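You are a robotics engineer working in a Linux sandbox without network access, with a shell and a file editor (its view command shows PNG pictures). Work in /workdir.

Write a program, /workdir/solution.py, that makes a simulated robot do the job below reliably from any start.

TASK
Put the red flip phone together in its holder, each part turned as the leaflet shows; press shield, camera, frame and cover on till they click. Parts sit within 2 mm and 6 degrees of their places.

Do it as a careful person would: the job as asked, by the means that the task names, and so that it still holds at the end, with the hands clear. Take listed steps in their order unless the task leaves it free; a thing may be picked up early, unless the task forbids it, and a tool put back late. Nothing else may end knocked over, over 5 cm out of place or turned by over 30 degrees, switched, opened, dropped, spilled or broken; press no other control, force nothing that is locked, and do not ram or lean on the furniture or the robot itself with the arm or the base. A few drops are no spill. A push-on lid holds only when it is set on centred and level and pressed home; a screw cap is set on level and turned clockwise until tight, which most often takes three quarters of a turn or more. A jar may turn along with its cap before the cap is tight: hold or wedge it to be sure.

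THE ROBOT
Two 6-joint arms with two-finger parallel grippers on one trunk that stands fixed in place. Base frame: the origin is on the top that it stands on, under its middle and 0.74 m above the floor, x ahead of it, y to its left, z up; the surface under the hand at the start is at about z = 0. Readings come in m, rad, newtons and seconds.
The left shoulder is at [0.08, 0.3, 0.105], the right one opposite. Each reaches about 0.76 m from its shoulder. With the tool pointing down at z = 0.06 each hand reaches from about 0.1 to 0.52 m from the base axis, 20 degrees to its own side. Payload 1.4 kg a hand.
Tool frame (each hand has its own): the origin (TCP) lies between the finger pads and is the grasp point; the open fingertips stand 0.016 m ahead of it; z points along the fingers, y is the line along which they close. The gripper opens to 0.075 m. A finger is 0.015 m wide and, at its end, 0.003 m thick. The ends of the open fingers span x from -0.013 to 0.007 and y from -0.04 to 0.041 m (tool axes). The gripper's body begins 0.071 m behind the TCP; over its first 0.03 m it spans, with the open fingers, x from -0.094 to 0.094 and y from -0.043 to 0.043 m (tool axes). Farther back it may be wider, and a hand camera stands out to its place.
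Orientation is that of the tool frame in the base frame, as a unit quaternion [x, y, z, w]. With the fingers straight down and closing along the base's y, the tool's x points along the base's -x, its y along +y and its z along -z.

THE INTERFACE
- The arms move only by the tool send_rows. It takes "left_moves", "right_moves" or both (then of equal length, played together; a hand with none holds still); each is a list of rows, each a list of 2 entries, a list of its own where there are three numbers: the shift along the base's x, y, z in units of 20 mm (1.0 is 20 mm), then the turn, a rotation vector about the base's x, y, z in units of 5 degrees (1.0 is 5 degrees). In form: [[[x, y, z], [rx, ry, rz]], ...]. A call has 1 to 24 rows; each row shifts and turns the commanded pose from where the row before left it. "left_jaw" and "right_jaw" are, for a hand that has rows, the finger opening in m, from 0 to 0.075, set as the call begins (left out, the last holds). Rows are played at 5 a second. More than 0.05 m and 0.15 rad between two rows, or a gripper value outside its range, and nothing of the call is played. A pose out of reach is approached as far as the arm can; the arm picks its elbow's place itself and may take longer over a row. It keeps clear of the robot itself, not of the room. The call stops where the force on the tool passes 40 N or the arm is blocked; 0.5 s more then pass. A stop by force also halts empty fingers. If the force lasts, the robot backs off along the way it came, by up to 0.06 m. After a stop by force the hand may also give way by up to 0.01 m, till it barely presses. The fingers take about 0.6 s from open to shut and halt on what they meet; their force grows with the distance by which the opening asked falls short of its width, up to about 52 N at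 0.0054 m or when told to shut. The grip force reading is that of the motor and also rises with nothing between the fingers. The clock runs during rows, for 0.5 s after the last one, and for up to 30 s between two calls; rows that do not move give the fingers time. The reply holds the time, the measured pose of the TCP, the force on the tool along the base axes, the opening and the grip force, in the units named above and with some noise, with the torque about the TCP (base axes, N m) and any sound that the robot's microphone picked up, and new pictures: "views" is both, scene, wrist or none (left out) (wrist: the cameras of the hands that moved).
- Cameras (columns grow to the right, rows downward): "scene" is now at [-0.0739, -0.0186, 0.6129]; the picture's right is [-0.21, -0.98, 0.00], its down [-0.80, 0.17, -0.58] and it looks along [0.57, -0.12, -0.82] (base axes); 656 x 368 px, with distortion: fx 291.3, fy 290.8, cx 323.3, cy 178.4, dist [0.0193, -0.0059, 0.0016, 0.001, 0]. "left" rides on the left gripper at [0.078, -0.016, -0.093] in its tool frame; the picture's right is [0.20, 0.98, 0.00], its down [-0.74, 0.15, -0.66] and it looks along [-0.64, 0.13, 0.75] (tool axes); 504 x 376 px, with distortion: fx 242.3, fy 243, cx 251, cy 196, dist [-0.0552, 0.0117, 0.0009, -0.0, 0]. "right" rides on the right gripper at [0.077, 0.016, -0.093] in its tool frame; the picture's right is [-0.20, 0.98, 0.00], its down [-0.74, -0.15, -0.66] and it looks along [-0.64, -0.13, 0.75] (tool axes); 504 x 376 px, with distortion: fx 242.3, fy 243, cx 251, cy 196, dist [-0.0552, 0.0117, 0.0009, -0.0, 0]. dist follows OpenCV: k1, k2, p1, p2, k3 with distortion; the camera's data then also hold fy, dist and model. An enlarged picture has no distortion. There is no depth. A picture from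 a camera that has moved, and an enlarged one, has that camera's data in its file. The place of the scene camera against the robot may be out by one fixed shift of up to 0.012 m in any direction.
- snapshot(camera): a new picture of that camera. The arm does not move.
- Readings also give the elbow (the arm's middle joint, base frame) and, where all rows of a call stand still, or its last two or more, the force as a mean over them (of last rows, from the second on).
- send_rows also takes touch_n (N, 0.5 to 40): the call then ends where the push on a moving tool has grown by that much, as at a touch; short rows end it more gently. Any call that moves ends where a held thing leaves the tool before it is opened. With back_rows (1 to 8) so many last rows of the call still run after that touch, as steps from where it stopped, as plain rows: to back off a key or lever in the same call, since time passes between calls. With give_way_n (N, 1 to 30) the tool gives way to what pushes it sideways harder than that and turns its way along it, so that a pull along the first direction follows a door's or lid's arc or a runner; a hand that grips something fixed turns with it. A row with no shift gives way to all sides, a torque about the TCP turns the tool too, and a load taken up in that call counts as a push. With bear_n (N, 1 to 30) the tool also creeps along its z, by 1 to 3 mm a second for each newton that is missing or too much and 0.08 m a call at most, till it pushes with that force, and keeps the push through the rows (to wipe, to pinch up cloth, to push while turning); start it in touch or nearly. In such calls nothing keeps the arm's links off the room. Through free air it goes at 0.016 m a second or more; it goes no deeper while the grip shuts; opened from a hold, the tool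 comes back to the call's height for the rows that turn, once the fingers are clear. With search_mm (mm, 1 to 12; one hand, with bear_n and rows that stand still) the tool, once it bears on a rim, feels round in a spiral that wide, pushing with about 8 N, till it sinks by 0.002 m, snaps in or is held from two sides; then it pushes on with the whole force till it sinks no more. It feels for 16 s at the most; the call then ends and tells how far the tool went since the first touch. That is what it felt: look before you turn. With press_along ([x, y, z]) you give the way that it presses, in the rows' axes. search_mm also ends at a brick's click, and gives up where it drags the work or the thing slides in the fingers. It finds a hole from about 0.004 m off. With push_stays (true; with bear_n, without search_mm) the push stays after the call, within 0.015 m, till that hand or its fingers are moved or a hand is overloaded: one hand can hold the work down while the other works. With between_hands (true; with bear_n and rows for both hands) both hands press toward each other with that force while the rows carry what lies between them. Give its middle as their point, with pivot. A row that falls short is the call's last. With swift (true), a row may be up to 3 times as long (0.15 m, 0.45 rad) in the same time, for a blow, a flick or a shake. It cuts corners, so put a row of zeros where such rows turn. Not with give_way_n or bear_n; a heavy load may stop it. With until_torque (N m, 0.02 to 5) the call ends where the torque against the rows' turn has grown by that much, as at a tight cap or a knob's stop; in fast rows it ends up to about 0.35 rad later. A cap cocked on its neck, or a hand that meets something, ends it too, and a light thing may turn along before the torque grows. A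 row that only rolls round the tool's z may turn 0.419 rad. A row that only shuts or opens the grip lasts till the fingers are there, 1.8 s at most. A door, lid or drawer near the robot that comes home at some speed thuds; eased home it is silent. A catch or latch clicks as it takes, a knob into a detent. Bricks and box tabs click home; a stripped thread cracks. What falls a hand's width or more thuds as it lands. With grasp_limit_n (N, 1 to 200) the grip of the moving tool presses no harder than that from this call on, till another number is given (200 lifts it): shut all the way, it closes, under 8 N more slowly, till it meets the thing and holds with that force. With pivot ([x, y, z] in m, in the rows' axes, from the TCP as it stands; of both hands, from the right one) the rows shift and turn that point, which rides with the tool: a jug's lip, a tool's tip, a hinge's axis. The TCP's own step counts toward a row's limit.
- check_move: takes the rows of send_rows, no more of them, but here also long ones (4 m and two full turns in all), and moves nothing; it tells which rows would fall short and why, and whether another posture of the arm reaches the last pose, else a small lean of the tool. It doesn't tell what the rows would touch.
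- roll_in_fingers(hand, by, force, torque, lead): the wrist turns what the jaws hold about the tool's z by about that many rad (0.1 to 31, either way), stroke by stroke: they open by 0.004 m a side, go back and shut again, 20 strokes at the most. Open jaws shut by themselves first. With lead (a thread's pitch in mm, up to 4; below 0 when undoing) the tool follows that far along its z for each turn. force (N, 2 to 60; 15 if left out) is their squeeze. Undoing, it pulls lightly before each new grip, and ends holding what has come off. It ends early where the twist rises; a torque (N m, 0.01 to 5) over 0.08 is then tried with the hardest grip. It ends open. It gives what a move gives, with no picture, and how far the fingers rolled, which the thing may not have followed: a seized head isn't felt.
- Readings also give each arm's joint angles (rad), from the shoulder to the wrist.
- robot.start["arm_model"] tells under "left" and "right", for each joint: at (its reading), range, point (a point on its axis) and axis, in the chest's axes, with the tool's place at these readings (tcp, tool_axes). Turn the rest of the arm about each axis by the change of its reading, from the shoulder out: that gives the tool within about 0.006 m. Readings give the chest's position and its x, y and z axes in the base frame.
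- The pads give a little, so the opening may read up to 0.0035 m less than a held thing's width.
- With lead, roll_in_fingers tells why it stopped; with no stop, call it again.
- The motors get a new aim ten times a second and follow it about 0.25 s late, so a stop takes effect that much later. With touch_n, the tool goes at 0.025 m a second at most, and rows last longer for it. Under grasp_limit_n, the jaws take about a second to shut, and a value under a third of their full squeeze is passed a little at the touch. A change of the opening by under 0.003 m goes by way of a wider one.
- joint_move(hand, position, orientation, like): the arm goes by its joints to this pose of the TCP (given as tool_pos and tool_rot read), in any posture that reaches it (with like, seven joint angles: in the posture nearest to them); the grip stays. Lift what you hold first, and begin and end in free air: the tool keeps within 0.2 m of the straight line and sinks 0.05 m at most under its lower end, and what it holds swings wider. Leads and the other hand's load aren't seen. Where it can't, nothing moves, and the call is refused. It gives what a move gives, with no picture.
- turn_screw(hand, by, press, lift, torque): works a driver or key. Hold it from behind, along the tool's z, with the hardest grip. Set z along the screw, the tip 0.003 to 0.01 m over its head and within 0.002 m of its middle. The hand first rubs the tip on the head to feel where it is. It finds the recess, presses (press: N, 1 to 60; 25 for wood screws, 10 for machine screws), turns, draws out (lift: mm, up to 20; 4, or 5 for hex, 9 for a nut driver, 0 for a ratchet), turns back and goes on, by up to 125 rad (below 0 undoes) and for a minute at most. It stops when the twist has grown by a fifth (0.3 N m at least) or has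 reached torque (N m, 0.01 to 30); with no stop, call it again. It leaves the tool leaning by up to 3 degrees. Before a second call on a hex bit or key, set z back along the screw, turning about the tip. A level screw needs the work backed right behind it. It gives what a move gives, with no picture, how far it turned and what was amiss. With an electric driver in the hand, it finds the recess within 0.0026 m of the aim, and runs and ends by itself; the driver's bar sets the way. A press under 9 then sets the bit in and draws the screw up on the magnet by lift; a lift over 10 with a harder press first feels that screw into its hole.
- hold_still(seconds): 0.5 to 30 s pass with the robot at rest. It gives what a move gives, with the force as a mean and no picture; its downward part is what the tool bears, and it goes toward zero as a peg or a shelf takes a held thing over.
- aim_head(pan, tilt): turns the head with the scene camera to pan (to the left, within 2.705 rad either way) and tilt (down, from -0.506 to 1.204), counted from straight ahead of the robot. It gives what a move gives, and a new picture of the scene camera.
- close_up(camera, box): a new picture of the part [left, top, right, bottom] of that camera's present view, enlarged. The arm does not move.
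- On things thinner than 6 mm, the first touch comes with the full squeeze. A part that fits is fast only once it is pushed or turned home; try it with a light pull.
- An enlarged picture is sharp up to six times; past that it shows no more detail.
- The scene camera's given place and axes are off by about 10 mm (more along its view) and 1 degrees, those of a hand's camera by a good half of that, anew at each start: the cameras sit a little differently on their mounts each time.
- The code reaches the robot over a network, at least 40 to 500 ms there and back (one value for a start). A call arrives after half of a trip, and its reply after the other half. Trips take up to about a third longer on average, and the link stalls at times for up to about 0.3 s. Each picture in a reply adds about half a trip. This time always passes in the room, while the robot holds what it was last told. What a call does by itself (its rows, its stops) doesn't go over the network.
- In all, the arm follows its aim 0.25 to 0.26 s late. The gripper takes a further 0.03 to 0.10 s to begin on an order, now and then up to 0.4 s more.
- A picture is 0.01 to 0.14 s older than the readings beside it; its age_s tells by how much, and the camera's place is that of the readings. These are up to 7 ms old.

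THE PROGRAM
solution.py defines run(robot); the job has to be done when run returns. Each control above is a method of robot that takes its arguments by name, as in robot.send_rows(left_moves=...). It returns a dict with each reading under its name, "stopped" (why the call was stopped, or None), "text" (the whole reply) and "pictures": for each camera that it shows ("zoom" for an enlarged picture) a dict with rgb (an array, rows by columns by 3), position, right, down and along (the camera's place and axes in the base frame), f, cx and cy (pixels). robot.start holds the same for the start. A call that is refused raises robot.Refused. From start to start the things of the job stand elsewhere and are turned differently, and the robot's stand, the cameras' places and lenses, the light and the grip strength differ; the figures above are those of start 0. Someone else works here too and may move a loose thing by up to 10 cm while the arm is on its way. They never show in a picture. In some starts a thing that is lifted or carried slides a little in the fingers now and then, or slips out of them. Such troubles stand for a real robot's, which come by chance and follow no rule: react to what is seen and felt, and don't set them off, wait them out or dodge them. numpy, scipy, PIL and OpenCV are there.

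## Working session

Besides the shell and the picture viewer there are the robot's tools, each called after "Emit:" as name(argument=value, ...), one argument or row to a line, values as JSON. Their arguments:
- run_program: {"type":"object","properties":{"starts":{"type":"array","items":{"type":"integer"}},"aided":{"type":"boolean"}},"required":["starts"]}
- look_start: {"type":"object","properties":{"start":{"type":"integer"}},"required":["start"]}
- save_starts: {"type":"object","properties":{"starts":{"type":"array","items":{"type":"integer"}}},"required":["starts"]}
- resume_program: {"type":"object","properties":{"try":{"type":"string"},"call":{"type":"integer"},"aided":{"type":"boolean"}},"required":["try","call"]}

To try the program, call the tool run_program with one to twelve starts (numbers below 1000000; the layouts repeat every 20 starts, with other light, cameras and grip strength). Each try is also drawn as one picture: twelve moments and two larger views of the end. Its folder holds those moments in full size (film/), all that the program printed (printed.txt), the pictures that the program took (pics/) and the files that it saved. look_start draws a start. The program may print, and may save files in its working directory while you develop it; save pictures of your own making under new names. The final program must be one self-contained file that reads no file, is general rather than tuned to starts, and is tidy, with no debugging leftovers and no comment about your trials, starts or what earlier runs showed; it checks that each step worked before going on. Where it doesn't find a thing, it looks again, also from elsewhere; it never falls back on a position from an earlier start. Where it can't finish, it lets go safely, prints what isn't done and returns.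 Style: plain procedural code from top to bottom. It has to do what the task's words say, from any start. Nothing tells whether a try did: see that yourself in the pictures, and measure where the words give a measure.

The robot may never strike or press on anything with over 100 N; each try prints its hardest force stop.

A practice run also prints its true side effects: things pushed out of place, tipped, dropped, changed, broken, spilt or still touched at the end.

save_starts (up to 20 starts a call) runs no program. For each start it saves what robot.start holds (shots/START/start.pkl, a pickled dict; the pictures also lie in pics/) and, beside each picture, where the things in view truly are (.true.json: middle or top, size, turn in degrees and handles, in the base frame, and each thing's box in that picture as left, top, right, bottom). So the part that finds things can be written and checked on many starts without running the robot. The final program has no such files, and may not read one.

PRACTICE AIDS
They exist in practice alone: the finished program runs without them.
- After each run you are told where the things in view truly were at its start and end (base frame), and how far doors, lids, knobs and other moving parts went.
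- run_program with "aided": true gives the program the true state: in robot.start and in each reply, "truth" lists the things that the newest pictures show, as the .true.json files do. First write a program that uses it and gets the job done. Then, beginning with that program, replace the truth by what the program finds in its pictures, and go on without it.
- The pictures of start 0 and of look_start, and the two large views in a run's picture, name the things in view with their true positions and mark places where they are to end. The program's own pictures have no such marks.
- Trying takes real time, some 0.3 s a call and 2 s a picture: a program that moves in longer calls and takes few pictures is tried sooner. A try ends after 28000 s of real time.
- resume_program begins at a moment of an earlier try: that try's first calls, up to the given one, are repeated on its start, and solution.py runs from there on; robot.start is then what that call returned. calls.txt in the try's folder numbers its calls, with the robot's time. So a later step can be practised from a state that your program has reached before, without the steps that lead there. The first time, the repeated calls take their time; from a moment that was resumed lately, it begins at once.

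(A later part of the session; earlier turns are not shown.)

```bash
cd /workdir && ls && wc -l src/*.py dev/*.py && cat src/10_geom.py src/20_shapes.py
```

```text
__pycache__
build.sh
dev
mont.py
pics
runs
shots
solution.py
src
start0
tmp
    67 src/10_geom.py
    87 src/20_shapes.py
   126 src/30_models.py
   175 src/40_vision.py
   157 src/50_arm.py
   126 src/60_look.py
   438 src/70_work.py
    18 dev/a1.py
    25 dev/a2.py
    14 dev/a3.py
    56 dev/base.py
     9 dev/calls.py
    28 dev/cmd.py
    22 dev/d19.py
    42 dev/data.py
    21 dev/e1.py
    26 dev/e10.py
    40 dev/e11.py
    40 dev/e12.py
    24 dev/e13.py
    29 dev/e2.py
    64 dev/e3.py
    26 dev/e4.py
    18 dev/e5.py
    13 dev/e6.py
     9 dev/e7.py
    23 dev/e8.py
    12 dev/e9.py
    15 dev/f0.py
    26 dev/f1.py
    32 dev/f2.py
     8 dev/g2.py
    15 dev/grips.py
    12 dev/j2.py
    30 dev/jerr.py
    26 dev/kin.py
     7 dev/lay.py
    65 dev/lib.py
    14 dev/m0.py
    45 dev/m1.py
    33 dev/m2.py
    15 dev/m3.py
     6 dev/n2.py
    14 dev/n3.py
    30 dev/noise.py
    34 dev/pfit.py
    11 dev/plot.py
    14 dev/r1.py
    10 dev/rd.py
    63 dev/rec.py
     6 dev/show.py
     9 dev/states.py
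    25 dev/topview.py
    26 dev/trav.py
     8 dev/v.py
  2334 total
import cv2
import numpy as np
from scipy.spatial.transform import Rotation

# ---------------------------------------------------------------- geometry
# Poses are 4x4 matrices. Lengths are in mm; angles are in degrees, joints and twists in rad.


def pose(x=0.0, y=0.0, z=0.0, yaw=0.0, pitch=0.0, roll=0.0):
    T = np.eye(4)
    T[:3, :3] = Rotation.from_euler("ZYX", [yaw, pitch, roll], degrees=True).as_matrix()
    T[:3, 3] = x, y, z
    return T


def inv(T):
    return np.linalg.inv(T)


def apply(T, points):
    return np.asarray(points, float) @ T[:3, :3].T + T[:3, 3]


def shifted(T, shift):
    return pose(*shift) @ T


def turned(T, rotation):
    """A pose turned about its own origin by a rotation matrix in base axes."""
    T = T.copy()
    T[:3, :3] = rotation @ T[:3, :3]
    return T


def from_twist(twist):
    T = np.eye(4)
    T[:3, :3] = Rotation.from_rotvec(twist[3:]).as_matrix()
    T[:3, 3] = twist[:3]
    return T


def to_twist(T):
    return np.r_[T[:3, 3], Rotation.from_matrix(T[:3, :3]).as_rotvec()]


def step_between(A, B):
    """Shift and rotation vector, in base axes, that lead from pose A to pose B."""
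    return np.r_[B[:3, 3] - A[:3, 3], Rotation.from_matrix(B[:3, :3] @ A[:3, :3].T).as_rotvec()]


def yaw_of(T):
    return np.degrees(np.arctan2(-T[0, 1], T[1, 1]))


def tilt_of(T):
    return np.degrees(np.arccos(np.clip(T[2, 2], -1, 1)))


def wrap(angle):
    return (angle + 180) % 360 - 180


def spread(xy, z, tilt, yaw):
    """Standard deviations of a pose, as a twist in the thing's own axes."""
    return np.r_[xy, xy, z, np.radians([tilt, tilt, yaw])]


# ---------------------------------------------------------------- what the things look like
# A thing is a table of edge points: place, outward normal, tone, side, layer in a pile.
# The tone weighs the colours so that the inside of an outline is the brighter side.
# Thing axes: x toward the phone's hinge, y to the left, z up from the thing's underside.

LIGHT = (0.4, 0.4, 0.2)
DARK = (-0.33, -0.34, -0.33)
BLACK = (0.0, -0.3, -0.8)
RED = (1.0, -0.6, -0.3)
BLUE = (-0.9, 0.0, 0.6)
GREEN = (-0.8, 0.3, -0.3)
YELLOW = (0.6, 0.3, -0.9)
WARM = (0.9, 0.1, -0.5)
ALL, NEAR, FAR = 0, 1, -1  # an edge shows always, or only where its wall faces to / from the camera


def rectangle(x, y, length, width, radius=0.0):
    corners = []
    for k, (sx, sy) in enumerate([(1, 1), (-1, 1), (-1, -1), (1, -1)]):
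        for a in np.radians(90 * k + np.linspace(0, 90, 5 if radius else 1)):
            corners.append([x + sx * (length / 2 - radius) + radius * np.cos(a),
                            y + sy * (width / 2 - radius) + radius * np.sin(a)])
    return np.array(corners)


def line(a, b, z, tone, side=ALL, step=1.5):
    """Edge points from a to b, with the inside on the left."""
    a, b = np.array(a, float), np.array(b, float)
    length = np.linalg.norm(b - a)
    count = int(length / step + 0.5)
    dx, dy = (b - a) / length
    return np.array([[*(a + (b - a) * (k + 0.75) / (count + 0.5)), z, dy, -dx, 0, *tone, side, 0]
                     for k in range(count)]).reshape(-1, 11)


def outline(corners, z, tone, side=ALL, step=1.5):
    return np.vstack([line(a, b, z, tone, side, step) for a, b in zip(corners, np.roll(corners, -1, 0))])


def circle(x, y, radius, z, tone, side=ALL, count=12):
    return np.array([[x + radius * np.cos(a), y + radius * np.sin(a), z, np.cos(a), np.sin(a), 0, *tone, side, 0]
                     for a in np.linspace(0, 2 * np.pi, count, endpoint=False)])


def block(corners, bottom, top, tone, step=1.5):
    """The silhouette of an upright prism."""
    return np.vstack([outline(corners, bottom, tone, NEAR, step), outline(corners, top, tone, FAR, step)])


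def mirrored(edges, axis):
    other = edges.copy()
    other[:, [axis, axis + 3]] *= -1
    return np.vstack([edges, other])


def moved(edges, T):
    return np.c_[apply(T, edges[:, :3]), edges[:, 3:6] @ T[:3, :3].T, edges[:, 6:]]


def wall(a, b, bottom, top, tone):
    """The silhouette of one side of an upright prism."""
    return np.vstack([line(a, b, bottom, tone, NEAR, 1), line(a, b, top, tone, FAR, 1)])


def box(x, y, length, width, top):
    """A solid that hides what lies behind it, but not its own edges."""
    return [x - length / 2 + 0.15, y - width / 2 + 0.15, 0, x + length / 2 - 0.15, y + width / 2 - 0.15, top - 0.15]


def make_thing(size, edges, boxes=()):
    length, width, height = size
    corners = [[x * length / 2, y * width / 2, z] for x in (-1, 1) for y in (-1, 1) for z in (0, height)]
    return {"size": size, "corners": np.array(corners), "edges": np.vstack(edges),
            "boxes": np.reshape(boxes, (-1, 6)), "layers": 0}


def piled(base, parts):
    """One thing made of a base and of the (thing, pose) pairs that lie on it, from the bottom up."""
    edges, boxes = base["edges"], base["boxes"]
    for layer, (thing, T) in enumerate(parts, 1):
        local = apply(inv(T), edges[:, :3])
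        covered = (np.abs(local[:, :2]) < np.array(thing["size"][:2]) / 2 + 0.2).all(1)
        edges = np.vstack([edges[~covered], moved(thing["edges"], T) + layer * np.eye(11)[10]])
        boxes = np.vstack([boxes, thing["boxes"] + np.tile(T[:3, 3], 2)])
    return dict(base, edges=edges, boxes=boxes, layers=len(parts))
```

```bash
cd /workdir && cat src/30_models.py
```

```text
def holder_shape():
    bracket = np.vstack([
        wall((58.5, 15.45), (58.5, 31.5), 10, 16.9, DARK), wall((58.5, 31.5), (42.4, 31.5), 10, 16.9, DARK),
        wall((42.4, 31.5), (42.4, 28.5), 10, 16.9, DARK), wall((55.5, 15.45), (58.5, 15.45), 10, 16.9, DARK),
        line((42.4, 26.5), (52.5, 26.5), 10, DARK, NEAR, 1), line((53.5, 25.5), (53.5, 15.45), 10, DARK, NEAR, 1)])
    return make_thing((117, 63, 22), [
        mirrored(mirrored(bracket, 0), 1),
        wall((-58.45, 7.9), (-58.45, -7.9), 10, 17.1, YELLOW),
        mirrored(wall((-55.45, 7.9), (-58.45, 7.9), 10, 17.1, YELLOW), 1),
        outline(rectangle(0, 0, 136, 84, 5.8), 8.9, (0.7, 0, -0.7), step=6)],
        [solid for x in (-1, 1) for y in (-1, 1)
         for solid in (box(50.45 * x, 29 * y, 16.1, 5, 16.9), box(56 * x, 23.5 * y, 5, 16, 16.9))])


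def housing_shape():
    dull, bright = (-1, 0, 0), (1, 0, 0)
    pocket, inner, outer = rectangle(-14, 0, 67, 43), rectangle(0, 0, 101.1, 47, 2), rectangle(0, 0, 103.5, 49.65, 2)
    body = rectangle(0, 0, 106, 52, 4)
    sides = np.vstack([block(body, 7.1, 11.6, RED), outline(body, 0, BLACK, NEAR)])
    return make_thing((106, 52, 13), [
        sides[(sides[:, 0] > -50) | (np.abs(sides[:, 1]) > 11) | (sides[:, 9] == FAR)],
        *[outline(rectangle(-41.55 + 11.01 * i, 13.13 * j, 9.29, 11.32), 10, dull, step=2.5)
          for i in range(4) for j in (-1, 0, 1)],
        outline(rectangle(8.05, 0, 17.92, 37.56), 10, dull), outline(rectangle(44.1, 0, 5.17, 14.16), 11.58, (0, 1, 0)),
        outline(pocket, 11.5, dull, FAR, 3), outline(pocket, 10, bright, FAR, 3),
        outline(inner, 12.95, dull, FAR, 3), outline(inner, 11.5, bright, FAR, 3),
        outline(outer, 12.95, bright, NEAR, 3), outline(outer, 11.4, dull, NEAR, 3)],
        [box(0, 0, 106, 52, 10), box(56, 0, 6, 30, 13), box(-51.15, 0, 1.2, 49, 12.95), box(51.15, 0, 1.2, 49, 12.95),
         box(0, -24.15, 103, 1.3, 12.95), box(0, 24.15, 103, 1.3, 12.95)])


def mat_shape():
    return make_thing((66, 42, 3.7), [
        outline(rectangle(0, 0, 65.75, 41.85, 1), 3.55, (0, 0, 1), FAR),
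        *[circle(-27.42 + 11.02 * i, 13.19 * j, 2.1, 3.7, DARK) for i in range(4) for j in (-1, 0, 1)],
        circle(22, 0, 8.29, 3.7, DARK, count=32), circle(22, 0, 3.41, 3.7, LIGHT),
        mirrored(outline(rectangle(22.18, 15.45, 7.77, 6.23), 3.7, DARK), 1)], [box(0, 0, 65.7, 41.8, 3.55)])


def board_shape():
    plate = rectangle(-6, 0, 11.7, 29.5)
    return make_thing((100, 46, 3), [
        outline(rectangle(0, 0, 100, 46, 2), 1, BLUE), block(rectangle(-31, 0, 28.4, 17.95), 1, 3.1, WARM),
        outline(plate, 2.9, WARM, FAR), outline(plate, 1, (0.5, 0, -0.8), NEAR),
        block(rectangle(22, 6, 16, 20), 1, 2.4, BLACK), outline(rectangle(40, -13, 14.5, 14.5), 3, (1, 0, 0))],
        [box(0, 0, 100, 46, 1)])


def shield_shape():
    return make_thing((19, 23, 3), [
        block(rectangle(0, 0, 18.9, 22.6), 0, 3, YELLOW, 0.8),
        *[circle(5.23 * i, 7.2 * j, 0.6, 3, DARK, count=8) for i in (-1, 1) for j in (-1, 0, 1)]],
        [box(0, 0, 18.8, 22.5, 3)])


def camera_shape():
    return make_thing((11, 11, 6), [
        block(rectangle(0, 0, 10.87, 10.87), 0, 4.55, DARK, 0.6),
        circle(0, 0, 2.4, 6.1, LIGHT, count=24), circle(0, 0, 1.55, 6.1, DARK, count=16)], [box(0, 0, 10.87, 10.87, 4.55)])


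def sim_shape():
    card = np.array([[12.6, 7.6], [-12.6, 7.6], [-12.6, -7.6], [9.5, -7.6], [12.6, -4.45]])
    return make_thing((25, 15, 0.8), [
        outline(card, 0.8, LIGHT, step=1), outline(rectangle(-8.39, 0, 6.94, 14.04), 0.8, GREEN, step=0.7)])


def frame_shape():
    window = (0, 0.3, 0.8)
    return make_thing((106, 52, 9), [
        block(rectangle(0, 0, 106, 52, 3.5), 0, 6.7, BLACK), outline(rectangle(14.05, 0, 9.15, 30.3), 9.2, LIGHT),
        *[mirrored(circle(x, 21.1, 1.31, 9.2, WARM), 1) for x in (14.03, -47.16)],
        block(rectangle(-20.6, 0, 51.7, 34.9), 9, 2.3, window), block(rectangle(39.9, -12.7, 13.5, 13.5), 9, 4.9, window),
        circle(35.1, 9.6, 10.5, 9, DARK, FAR, 32), circle(35.1, 9.6, 10.5, 4.9, LIGHT, FAR, 32)],
        [box(0, -21.8, 106, 8.4, 6.7), box(0, 21.8, 106, 8.4, 6.7), box(-49.8, 0, 6.4, 52, 6.7),
         box(50, 0, 6, 52, 6.7), box(15, 0, 19, 49, 9)])


def ringer_shape():
    return make_thing((20, 20, 4), [
        circle(0, 0, 8.23, 4, DARK, count=48), circle(0, 0, 3.67, 4, (1, 0, -1), count=32),
        circle(0, 0, 10.08, 3.7, DARK, FAR, 24)], [box(0, 0, 15, 15, 3.7)])


def battery_shape():
    return make_thing((50, 34, 5.7), [
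        block(rectangle(0, 0, 50, 34, 1), 0.47, 5.48, (0.8, -0.1, -0.8)),
        outline(rectangle(21.6, 0, 5.27, 32.56), 5.7, (0, 0, 1))], [box(0, 0, 50, 34, 5.48)])


def cover_shape():
    return make_thing((106, 52, 4), [
        outline(rectangle(0, 0, 106, 52, 3.8), 3.6, RED), circle(40.13, -12.96, 3.84, 4, (-1, 0.6, 0.3), NEAR, 24),
        *[outline(rectangle(35.17 + 2.54 * k, 9.61, 1.02, (14, 13.1, 8.1)[abs(k)]), 4, (-1, 0, 0))
          for k in range(-2, 3)]], [box(0, 0, 106, 52, 3.6)])


def rest_shape(length, width):
    return make_thing((length, width, 13), [block(rectangle(0, 0, length, width, 5.6), 2.57, 3.64, WARM, 2)])


SHAPES = {"holder": holder_shape(), "wide rest": rest_shape(120.2, 222.4), "narrow rest": rest_shape(60, 240),
          "housing": housing_shape(), "key mat": mat_shape(), "board": board_shape(), "shield": shield_shape(),
          "camera": camera_shape(), "sim": sim_shape(), "frame": frame_shape(), "ringer": ringer_shape(),
          "battery": battery_shape(), "cover": cover_shape()}

# Where along its rest a part is laid out.
RESTS = {"wide rest": {"key mat": -80.2, "board": 0, "cover": 84.3},
         "narrow rest": {"shield": 103.9, "camera": 55.5, "sim": 10.3, "ringer": -39.9, "battery": -99.2}}
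REST_HEIGHT = 13


def fingertip_shape():
    """The left fingertip's outline as its camera sees it: x toward the tip, y out from the pad."""
    tone = (-0.2, -0.4, -0.6)
    corners = [(-0.11, 1.15), (0, 1.5), (-0.04, 2), (-0.19, 2.45), (-0.6, 2.95), (-1.1, 3.22), (-3, 3.8)]
    edges = np.vstack([line(a, b, 0, tone, step=0.15) for a, b in zip(corners, corners[1:])])
    edges[:, 2] = np.interp(edges[:, 0], [-3, -1.1, -0.6], [3.13, 0.39, 0])
    return np.vstack([edges, line((-0.48, 0.2), (-0.48, 0.75), 0, tone, step=0.15),
                      line((-3, 0), (-0.7, 0), 0, tone, step=0.25)])


# Sections through a finger in the hand's axes: height, x from, x to, thickness.
FINGER = [(1.7, -0.8, 11, 3.2), (41, -10, 19, 7), (82, -19, 37, 21)]
```

```bash
cd /workdir && cat src/40_vision.py
```

```text
# ---------------------------------------------------------------- finding things in pictures


def as_view(picture):
    """An enlarged (undistorted) picture, ready for measuring."""
    camera = np.eye(4)
    axes = np.array([picture["right"], picture["down"], picture["along"]]).T
    camera[:3, :3] = Rotation.from_matrix(axes).as_matrix()
    camera[:3, 3] = np.array(picture["position"]) * 1000
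    image = picture["rgb"].astype(np.float32)
    return {"image": cv2.GaussianBlur(image, (0, 0), 0.7), "camera": camera, "f": picture["f"],
            "centre": np.array([picture["cx"], picture["cy"]]), "hidden": np.zeros(image.shape[:2], np.uint8)}


def pixels(view, points):
    """Pixels of points that are given in the camera's axes."""
    return view["f"] * points[..., :2] / np.maximum(points[..., 2:], 1.0) + view["centre"]


def sample(image, uv):
    uv = uv.astype(np.float32)
    return cv2.remap(image, uv[..., 0], uv[..., 1], cv2.INTER_LINEAR, borderMode=cv2.BORDER_REPLICATE)


def hide(view, points, margin):
    """Marks what lies behind a convex body (corners in the camera's axes) as not to be measured."""
    hull = cv2.convexHull(np.clip(pixels(view, points), -9000, 9000).astype(np.int32))
    cv2.fillConvexPoly(view["hidden"], hull, 1)
    cv2.polylines(view["hidden"], [hull], True, 1, int(2 * margin * view["f"] / points[:, 2].max()) + 3)


def behind_boxes(points, eye, boxes):
    """Which points are hidden from the eye by a box (x0, y0, z0, x1, y1, z1)."""
    ray = (eye - points + 1e-9)[:, None]
    a, b = (boxes[:, :3] - points[:, None]) / ray, (boxes[:, 3:] - points[:, None]) / ray
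    enter, leave = np.minimum(a, b).max(2), np.maximum(a, b).min(2)
    return (leave > np.maximum(enter, 0) + 1e-3).any(1)


def facing(thing, eye):
    edges = thing["edges"]
    ray = eye - edges[:, :3]
    toward = np.sum(ray * edges[:, 3:6], 1) / np.linalg.norm(ray, axis=1)
    edges = edges[toward * edges[:, 9] >= 0]
    return edges[~behind_boxes(edges[:, :3], eye, thing["boxes"])]


def visible(view, thing, T):
    """The edge points of a thing at pose T that a view shows."""
    M = inv(view["camera"]) @ T
    edges = facing(thing, inv(M)[:3, 3])
    uv = np.round(pixels(view, apply(M, edges[:, :3]))).astype(int)
    rows, columns = view["hidden"].shape
    inside = (uv >= 4).all(1) & (uv[:, 0] < columns - 4) & (uv[:, 1] < rows - 4)
    return edges[inside][view["hidden"][uv[inside, 1], uv[inside, 0]] == 0]


def match_edges(view, edges, T, reach):
    """Seeks each edge point across its edge. Gives pixel, normal, whether found and pixels per mm."""
    M = inv(view["camera"]) @ T
    points = apply(M, edges[:, :3])
    uv = pixels(view, points)
    along = pixels(view, points + 0.1 * np.cross([0, 0, 1], edges[:, 3:6]) @ M[:3, :3].T) - uv
    normal = along[:, ::-1] * [-1, 1] / np.linalg.norm(along, axis=1, keepdims=True)
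    scale = view["f"] / points[:, 2]
    radius = np.maximum(reach * scale, 2.5)
    steps = np.arange(-int(radius.max()) - 3, int(radius.max()) + 4)
    strip = uv[:, None] + steps[None, :, None] * normal[:, None]
    beside = (normal[:, ::-1] * [-1, 1])[:, None]
    colours = sum(sample(view["image"], strip + k * beside) for k in (-1.2, 0, 1.2)) / 3
    tone = np.einsum("nsc,nc->ns", colours, edges[:, 6:9])
    slope = (tone[:, :-2] - tone[:, 2:]) / 2
    before, here, after = slope[:, :-2], slope[:, 1:-1], slope[:, 2:]
    away = steps[None, 2:-2] / radius[:, None]
    peak = (here >= before) & (here > after) & (here > 1.6) & (np.abs(away) <= 1)
    best = np.argmax(np.where(peak, here * np.exp(-away ** 2), 0), 1)
    at = np.arange(len(edges)), best
    bend = np.minimum(before[at] - 2 * here[at] + after[at], -1e-6)
    offset = steps[2:-2][best] + np.clip(0.5 * (before[at] - after[at]) / bend, -0.5, 0.5)
    return uv + offset[:, None] * normal, normal, peak[at], scale


def edge_errors(view, edges, T, found, normal):
    """Distances in pixels from the found edges, and their slopes by a twist of the thing."""
    M = inv(view["camera"]) @ T
    points = apply(M, edges[:, :3])
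    error = np.sum((found - pixels(view, points)) * normal, 1)
    slope = np.c_[normal, -np.sum(normal * points[:, :2], 1) / points[:, 2]] * view["f"] / points[:, 2:]
    slope = slope @ M[:3, :3]
    return error, np.c_[slope, np.cross(edges[:, :3], slope)]


def slid(edges, slides):
    """Edge points with each layer of a pile slid by its own small (x, y, turn)."""
    x, y, turn = np.vstack([np.zeros(3), slides])[edges[:, 10].astype(int)].T
    return np.c_[edges[:, 0] + x - turn * edges[:, 1], edges[:, 1] + y + turn * edges[:, 0], edges[:, 2:]]


def fit(views, thing, guess, deviation, reach=2.0):
    """Fits a thing's pose to the edges in the views, from a guess with the given deviation.

    Gives the pose, the share of its visible edge points that agree, and how far its layers have slid.
    """
    T, share, slides = guess, 0.0, np.zeros((thing["layers"], 3))
    prior = np.diag(1 / np.r_[deviation, np.tile([0.08, 0.08, 0.002], len(slides))] ** 2)
    for reach in [r for r in (6, 4, 3, 2, 1.4, 1, 0.7, 0.5, 0.35, 0.3) if r <= reach]:
        shown = [(view, visible(view, thing, T)) for view in views]
        matches = [(view, edges, *match_edges(view, slid(edges, slides), T, reach)) for view, edges in shown if len(edges)]
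        if sum(len(m[1]) for m in matches) < 12:
            return T, 0.0, slides
        layer = np.concatenate([m[1][:, 10:11] for m in matches])
        found = np.concatenate([m[4] for m in matches])
        scale = np.concatenate([m[5] for m in matches])
        limit = np.maximum(reach * scale, 1.6)
        noise = np.hypot(0.5, 0.12 * scale) * max(1.0, reach / 0.5)
        for narrow in (1.5, 1.0, 0.7, 0.7):
            parts = [edge_errors(view, slid(edges, slides), T, uv, normal) for view, edges, uv, normal, _, _ in matches]
            error, slope = np.concatenate([p[0] for p in parts]), np.vstack([p[1] for p in parts])
            slope = np.hstack([slope] + [slope[:, [0, 1, 5]] * (layer == k + 1) for k in range(len(slides))])
            weight = found * np.maximum(1 - (error / (narrow * limit)) ** 2, 0) ** 2 / noise ** 2
            pull = slope.T @ (weight * error) - prior @ np.r_[to_twist(inv(guess) @ T), slides.ravel()]
            change = np.linalg.solve(slope.T @ (slope * weight[:, None]) + prior, pull)
            T, slides = T @ from_twist(change[:6]), slides + change[6:].reshape(-1, 3)
        share = np.mean(found & (np.abs(error) < np.maximum(0.2 * scale, 1.0)))
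    return T, share, slides


def search(view, thing, guess, reach, turns, cell, count=1):
    """Slides and turns a thing in its own plane around a guess. Gives the best (score, pose) pairs."""
    M = inv(view["camera"]) @ guess
    eye = inv(M)[:3, 3]
    height = np.median(thing["edges"][:, 2])
    border = int(np.linalg.norm(thing["edges"][:, :2], axis=1).max() / cell) + int(20 / cell)
    nx, ny = (np.broadcast_to(reach, 2) / cell).astype(int)
    xs, ys = np.arange(-nx - border, nx + border + 1) * cell, np.arange(-ny - border, ny + border + 1) * cell
    uv = pixels(view, apply(M, np.stack(np.broadcast_arrays(xs[:, None], ys[None], height), -1)))
    blur = max(0.4 * cell * view["f"] / np.linalg.norm(eye), 0.3)
    top = cv2.GaussianBlur(sample(cv2.GaussianBlur(view["image"], (0, 0), blur), uv), (0, 0), 0.7)
    rows, columns = view["hidden"].shape
    shown = (uv > 0).all(2) & (uv[..., 0] < columns) & (uv[..., 1] < rows) & (sample(view["hidden"], uv) == 0)
    slopes, answers = {}, {}

    def answer(tone, direction):
        if tone not in slopes:
            gx, gy = np.gradient(top @ np.float32(tone))
            size = np.hypot(gx, gy) + 1e-3
            slopes[tone] = gx / size, gy / size, size ** 2 / (size ** 2 + 9)
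        if (tone, direction) not in answers:
            gx, gy, strength = slopes[tone]
            agree = -(gx * float(np.cos(direction * np.pi / 12)) + gy * float(np.sin(direction * np.pi / 12)))
            answers[tone, direction] = np.where(shown, 50 * strength * np.maximum(agree, 0) ** 4, 12).astype(np.int16)
        return answers[tone, direction]

    best = np.zeros((2 * nx + 1, 2 * ny + 1))
    best_turn = np.zeros_like(best)
    for turn in turns:
        edges = moved(facing(thing, apply(pose(yaw=-turn), eye)), pose(yaw=turn))
        edges = edges[np.linspace(0, len(edges) - 1, min(len(edges), 160)).astype(int)]
        flat = eye[:2] + (edges[:, :2] - eye[:2]) * (height - eye[2]) / (edges[:, 2:3] - eye[2])
        cells = np.clip(np.round(flat / cell).astype(int) + border, 0, 2 * border)
        directions = np.round(np.arctan2(edges[:, 4], edges[:, 3]) * 12 / np.pi).astype(int) % 24
        total = np.zeros(best.shape, np.int16)
        for (i, j), tone, direction in zip(cells, edges[:, 6:9], directions):
            total += answer(tuple(tone), direction)[i:i + 2 * nx + 1, j:j + 2 * ny + 1]
        score = total / (50 * len(edges))
        best_turn[score > best] = turn
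        best = np.maximum(best, score)
    results, gap = [], int(2.5 / cell) + 2
    for _ in range(count):
        i, j = np.unravel_index(np.argmax(best), best.shape)
        results.append((best[i, j], guess @ pose((i - nx) * cell, (j - ny) * cell, 0, best_turn[i, j])))
        best[max(i - gap, 0):i + gap + 1, max(j - gap, 0):j + gap + 1] = 0
    return results
```

```bash
cd /workdir && cat src/50_arm.py src/60_look.py
```

```text
# ---------------------------------------------------------------- moving an arm
# Hand axes: origin between the fingertips' corners on the camera's side, x away from the camera,
# y along the jaws, z up the fingers.

TIPS = pose(2, 0, 16, pitch=180)
JOINTS = [0, 1, 3, 4, 5, 6]
STILL = np.zeros(6)


class Mishap(Exception):
    """A step has not worked and has to be begun anew."""


def make_arm(robot, name):
    model = robot.start["arm_model"][name]
    chest = np.array(robot.start["chest position"])
    tool = pose(*1000 * (chest + model["tcp"]))
    tool[:3, :3] = Rotation.from_matrix(np.transpose(model["tool_axes"])).as_matrix()
    axes = np.array(model["axis"])[JOINTS]
    arm = {"robot": robot, "name": name, "side": 1 if name == "left" else -1, "lens": robot.start["pictures"][name],
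           "points": 1000 * (chest + np.array(model["point"])[JOINTS]), "at": np.array(model["at"])[JOINTS],
           "axes": axes / np.linalg.norm(axes, axis=1, keepdims=True), "range": np.array(model["range"])[JOINTS],
           "home": tool @ TIPS, "skew": np.eye(3), "clicked": False}
    take_readings(arm, robot.start)
    arm["eye"] = inv(arm["hand"]) @ as_view(arm["lens"])["camera"]
    return arm


def take_readings(arm, reply):
    """The hand's pose is the one read, turned by the skew that the pictures have shown."""
    name = arm["name"]
    tool = pose(*1000 * np.array(reply[name + "_tool_pos"]))
    tool[:3, :3] = Rotation.from_quat(reply[name + "_tool_rot"]).as_matrix()
    arm["hand"] = turned(tool @ TIPS, arm["skew"])
    arm["opening"] = 1000 * reply[name + "_grip_width"]
    arm["force"] = np.array(reply[name + "_ft_force"])


def forward(arm, angles):
    """The hand's pose at these joint angles, and its slopes by them."""
    T, points, axes = np.eye(4), [], []
    for point, axis, angle in zip(arm["points"], arm["axes"], angles - arm["at"]):
        points.append(apply(T, point))
        axes.append(T[:3, :3] @ axis)
        joint = from_twist(np.r_[0, 0, 0, axis * angle])
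        joint[:3, 3] = point - apply(joint, point)
        T = T @ joint
    T = turned(T @ arm["home"], arm["skew"])
    return T, np.c_[np.cross(axes, T[:3, 3] - points), axes].T


def bearing(arm, T):
    x, y = T[:2, 3] - arm["points"][0, :2]
    return np.degrees(np.arctan2(y, x))


def joints_for(arm, goal):
    """Joint angles for a hand pose, and by how many degrees they keep clear of their limits."""
    swing = bearing(arm, goal)
    angles = np.radians([-arm["side"] * swing, 25, 80, 70, 90, -arm["side"] * wrap(swing - yaw_of(goal))])
    for _ in range(30):
        T, slopes = forward(arm, angles)
        change = np.linalg.lstsq(slopes, step_between(T, goal), rcond=None)[0]
        angles = angles + change / max(1.0, np.abs(change).max() / 0.4)
        if np.abs(change).max() < 1e-4:
            return angles, np.degrees(np.minimum(angles - arm["range"][:, 0], arm["range"][:, 1] - angles).min())
    return angles, -90.0


def within_reach(arm, goal):
    """The pose with the fingers leaned outward just enough for the wrist."""
    across = pose(yaw=bearing(arm, goal))[:3, 1]
    for lean in range(0, 46, 3):
        leaned = turned(goal, Rotation.from_rotvec(-np.radians(lean) * across).as_matrix())
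        if joints_for(arm, leaned)[1] > 3:
            return leaned
    raise Mishap("a place is out of reach")


def send(arm, steps, opening=None, **options):
    """Plays steps of the fingertips (shift and rotation vector, base axes), one a row."""
    rows, hand = [], arm["hand"]
    for step in steps:
        after = shifted(turned(hand, Rotation.from_rotvec(step[3:]).as_matrix()), step[:3])
        row = step_between(*[turned(T, arm["skew"].T) @ inv(TIPS) for T in (hand, after)])
        rows.append([(row[:3] / 20).round(6).tolist(), (np.degrees(row[3:]) / 5).round(6).tolist()])
        hand = after
    if opening is not None:
        options[arm["name"] + "_jaw"] = float(np.clip(opening, 0, 75)) / 1000
    for first in range(0, len(rows), 24):
        reply = arm["robot"].send_rows(**{arm["name"] + "_moves": rows[first:first + 24]}, **options)
        take_readings(arm, reply)
        arm["clicked"] |= "snap" in reply["text"] or "click" in reply["text"]
        if reply["stopped"] or "out of reach" in reply["text"]:
            raise Mishap(reply["stopped"] or "the arm fell short")


def straight(step, pace=20):
    """A step cut into rows of at most so many mm."""
    count = int(max(np.linalg.norm(step[:3]) / pace, np.linalg.norm(step[3:]) / 0.1)) + 1
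    return [np.asarray(step, float) / count] * count


def upward(height):
    return np.array([0, 0, height, 0, 0, 0], float)


def travel(arm, goal, **options):
    """Swings the hand to a pose in free air, turning the wrist the way its range allows."""
    goal = within_reach(arm, goal)
    for _ in range(3):
        start, end = joints_for(arm, arm["hand"])[0], joints_for(arm, goal)[0]
        path = [forward(arm, angles)[0] for angles in np.linspace(start, end, int(np.abs(end - start).max() / 0.09) + 2)]
        for T, height in zip(path, np.linspace(arm["hand"][2, 3], goal[2, 3], len(path))):
            T[2, 3] = height
        send(arm, [row for A, B in zip(path, path[1:]) for row in straight(step_between(A, B), 45)] + [STILL], **options)
        left = step_between(arm["hand"], goal)
        if np.linalg.norm(left[:3]) < 12 and np.linalg.norm(left[3:]) < 0.1:
            return
    raise Mishap("the arm did not get to its goal")


def settle(arm, step):
    """Makes a step by way of a point 14 mm over its end, so that every joint's slack lies the same way."""
    rock = np.r_[0, 0, 0, apply(pose(yaw=bearing(arm, arm["hand"])), [0.035, 0, -0.03])]
    lift = np.clip(step[2] + 14, 0, 11)
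    send(arm, [upward(lift), *straight(step + upward(14 - lift) + rock), STILL, -rock, STILL,
               *map(upward, (-6, -3.5, -1.5, -1, -1, -1))])


def correct(arm, error):
    """Makes good an error; a small one only in part, as some of it is chance."""
    size = np.abs(np.r_[error[:3], np.degrees(error[3:])])
    settle(arm, error * np.clip(0.4 + size / 3, 0.5, 1))


def work_jaws(arm, opening, rows, **options):
    """Opens or shuts the jaws after a descent. The small rise keeps the soft joints from slipping on down."""
    send(arm, [upward(1.2)] + [STILL] * rows, opening, **options)


def rise(arm, height):
    """Lifts the fingertips to a height, gently at first."""
    way = height - arm["hand"][2, 3]
    if way > 3:
        send(arm, straight(upward(min(way, 10)), 4) + straight(upward(max(way - 7, 0)), 12) + [STILL])


def bear_down(arm, force, depth):
    """Goes down, by so many mm at most, till the hand pushes with this force or something clicks."""
    free, clicked = min(arm["force"][2], 3), arm["clicked"]
    while depth > 0 and arm["force"][2] - free < force and arm["clicked"] == clicked:
        way = np.clip((force + free - arm["force"][2]) / 4, 1.2, 4)
        send(arm, straight(upward(-way), 1.5))
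        depth -= way


# ---------------------------------------------------------------- looking


def close_up(robot, camera, lens, directions):
    """An enlarged view that takes in these directions (x/z and y/z in the camera's axes)."""
    square = np.minimum(np.sum(directions ** 2, 1, keepdims=True), 2)
    uv = lens["f"] * directions * (1 + lens["dist"][0] * square + lens["dist"][1] * square ** 2)
    size = np.array(lens["rgb"].shape[1::-1])
    low = np.clip(uv.min(0) + [lens["cx"], lens["cy"]], 0, size - 40)
    high = np.clip(uv.max(0) + [lens["cx"], lens["cy"]], low + 40, size)
    return as_view(robot.close_up(camera=camera, box=[int(v) for v in (*low, *high)])["pictures"]["zoom"])


def photograph(arm, points, margin):
    """A hand camera's view of these points and of a margin round them."""
    camera = arm["hand"] @ arm["eye"]
    points = apply(inv(camera), points)
    points = np.vstack([points + [x, y, 0] for x in (-margin, margin) for y in (-margin, margin)])
    view = close_up(arm["robot"], arm["name"], arm["lens"], points[:, :2] / np.maximum(points[:, 2:], 1))
    return dict(view, camera=camera)


def look(arm, thing, guess, margin):
    """A hand camera's view of a thing, with the fingers masked."""
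    view = photograph(arm, apply(guess, thing["corners"]), margin)
    for side in (1, -1):
        for sections in zip(FINGER, FINGER[1:]):
            hull = [[x, side * (arm["opening"] / 2 + y), z]
                    for z, x0, x1, thickness in sections for x in (x0, x1) for y in (0, thickness)]
            hide(view, apply(inv(arm["eye"]), hull), 0.5)
    return view


def level(arm, T):
    """Takes a thing just seen as level, which corrects the hand's skew. Gives the thing's new pose."""
    righting = Rotation.from_rotvec(np.cross(T[:3, 2], [0, 0, 1])).as_matrix()
    relative = inv(arm["hand"]) @ T
    arm["skew"], arm["hand"] = righting @ arm["skew"], turned(arm["hand"], righting)
    return arm["hand"] @ relative


def parking(arm, x=270, y=360, yaw=0):
    return pose(x, arm["side"] * y, 115, arm["side"] * yaw)


def find_fingertips(arm):
    """Measures where the camera truly sits against the open fingertips."""
    nominal = pose(-0.8, 0, 1.7, pitch=-35) @ pose(yaw=180)
    edges = mirrored(moved(fingertip_shape(), pose(y=37.5)), 1)
    for x, yaw in ((250, -80), (220, -50), (300, -100), (300, 0), (220, 40), (350, -60)):
        travel(arm, parking(arm, x, 300, yaw), opening=75)
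        views, tips = [], []
        for side in (1, -1):
            tip = make_thing((0, 0, 0), [moved(edges[side * edges[:, 1] > 0], pose(y=-37.5 * side))])
            guess = arm["hand"] @ nominal @ pose(y=37.5 * side)
            views.append(photograph(arm, [guess[:3, 3]], 16))
            tips.append(search(views[-1], tip, guess, 14, [0], 0.25)[0][1][:3, 3])
        eye = views[0]["camera"][:3, 3]
        guess = arm["hand"] @ nominal
        shift = eye + (np.mean(tips, 0) - eye) * 75 / np.linalg.norm(tips[0] - tips[1]) - guess[:3, 3]
        T, share, _ = fit(views, make_thing((0, 0, 0), [edges]), shifted(guess, shift), spread(3, 3, 0.05, 1), 1)
        if share > 0.7 and np.linalg.norm(shift) < 25:
            arm["eye"] = nominal @ inv(T) @ views[0]["camera"]
            return
    raise Mishap(f"the {arm['name']} camera does not find its fingertips")


def survey(robot):
    """One sharp view of the whole work place, stitched from enlarged pictures of the scene camera."""
    lens = robot.aim_head(pan=0.0, tilt=1.0)["pictures"]["scene"]
    whole = dict(as_view(lens), image=np.zeros((720, 1900, 3), np.float32), hidden=np.zeros((720, 1900), np.uint8),
                 f=1100.0, centre=np.array([950.0, 290.0]))
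    for left in (0, 633, 1266):
        for top in (0, 358):
            corners = np.array([[left + u, top + v] for u in (-3, 637) for v in (-3, 365)])
            tile = close_up(robot, "scene", lens, (corners - whole["centre"]) / whole["f"])
            scale = whole["f"] / tile["f"]
            warp = np.c_[scale * np.eye(2), whole["centre"] - scale * tile["centre"]]
            cv2.warpAffine(tile["image"], warp, (1900, 720), whole["image"], cv2.INTER_LINEAR, cv2.BORDER_TRANSPARENT)
    return whole


def spot(view, thing, height):
    """The likeliest (score, pose) pairs for a thing in the survey, the best first."""
    longest = max(thing["size"])
    cell = np.clip(longest / 45, 0.9, 3)
    turns = np.arange(0, 360, np.clip(round(300 / longest), 2, 10))
    found = [hit for y in (-375, -225, -75, 75, 225, 375)
             for hit in search(view, thing, pose(300, y, height), (240, 78), turns, cell)]
    closer = [turn + half for turn in (-3, -1.5, 0, 1.5, 3) for half in (0, 180)]
    return sorted((search(view, thing, T, 6, closer, max(cell / 2, 0.7))[0] for _, T in found), key=lambda hit: -hit[0])


def laid_out(rest, name):
    return pose(0, RESTS[rest][name], REST_HEIGHT)


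def laden(rest, parts, origin=np.eye(4)):
    """A rest and the parts on it as one thing, with its axes at a pose on the rest."""
    thing = piled(SHAPES[rest], [(SHAPES[name], laid_out(rest, name)) for name in parts])
    edges = moved(thing["edges"], inv(origin)) * (np.arange(11) < 10)
    return dict(thing, edges=edges, boxes=thing["boxes"] - np.tile(origin[:3, 3], 2), layers=0)


def without(view, thing, T):
    """The view with a thing at pose T masked."""
    view = dict(view, hidden=view["hidden"].copy())
    hide(view, apply(inv(view["camera"]) @ T, thing["corners"]), 0.6)
    return view


def sight(view, thing, guess, turns):
    """Fits a thing whose pose is only roughly known."""
    cell = np.clip(max(thing["size"]) / 60, 0.6, 1.8)
    hits = [search(view, thing, shifted(guess, (0, 0, z)), 45, turns, cell)[0] for z in (-21, -14, -7, 0, 7, 14)]
    return max((fit([view], thing, T, spread(10, 10, 4, 5), 3.5 * cell) for _, T in hits), key=lambda result: result[1])


def track(views, thing, guess, deviation, turns=(-2, 0, 2)):
    """Fits a thing whose pose is known to a few mm."""
    cell = np.clip(max(thing["size"]) / 80, 0.4, 1.2)
    found = search(views[-1], thing, guess, 10, turns, cell)[0][1]
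    results = [fit(views, thing, T, deviation, reach * cell) for T, reach in ((guess, 2), (found, 2), (found, 5))]
    return results[np.argmax([result[1] for result in results] + np.array([0.04, 0, 0]))]
```

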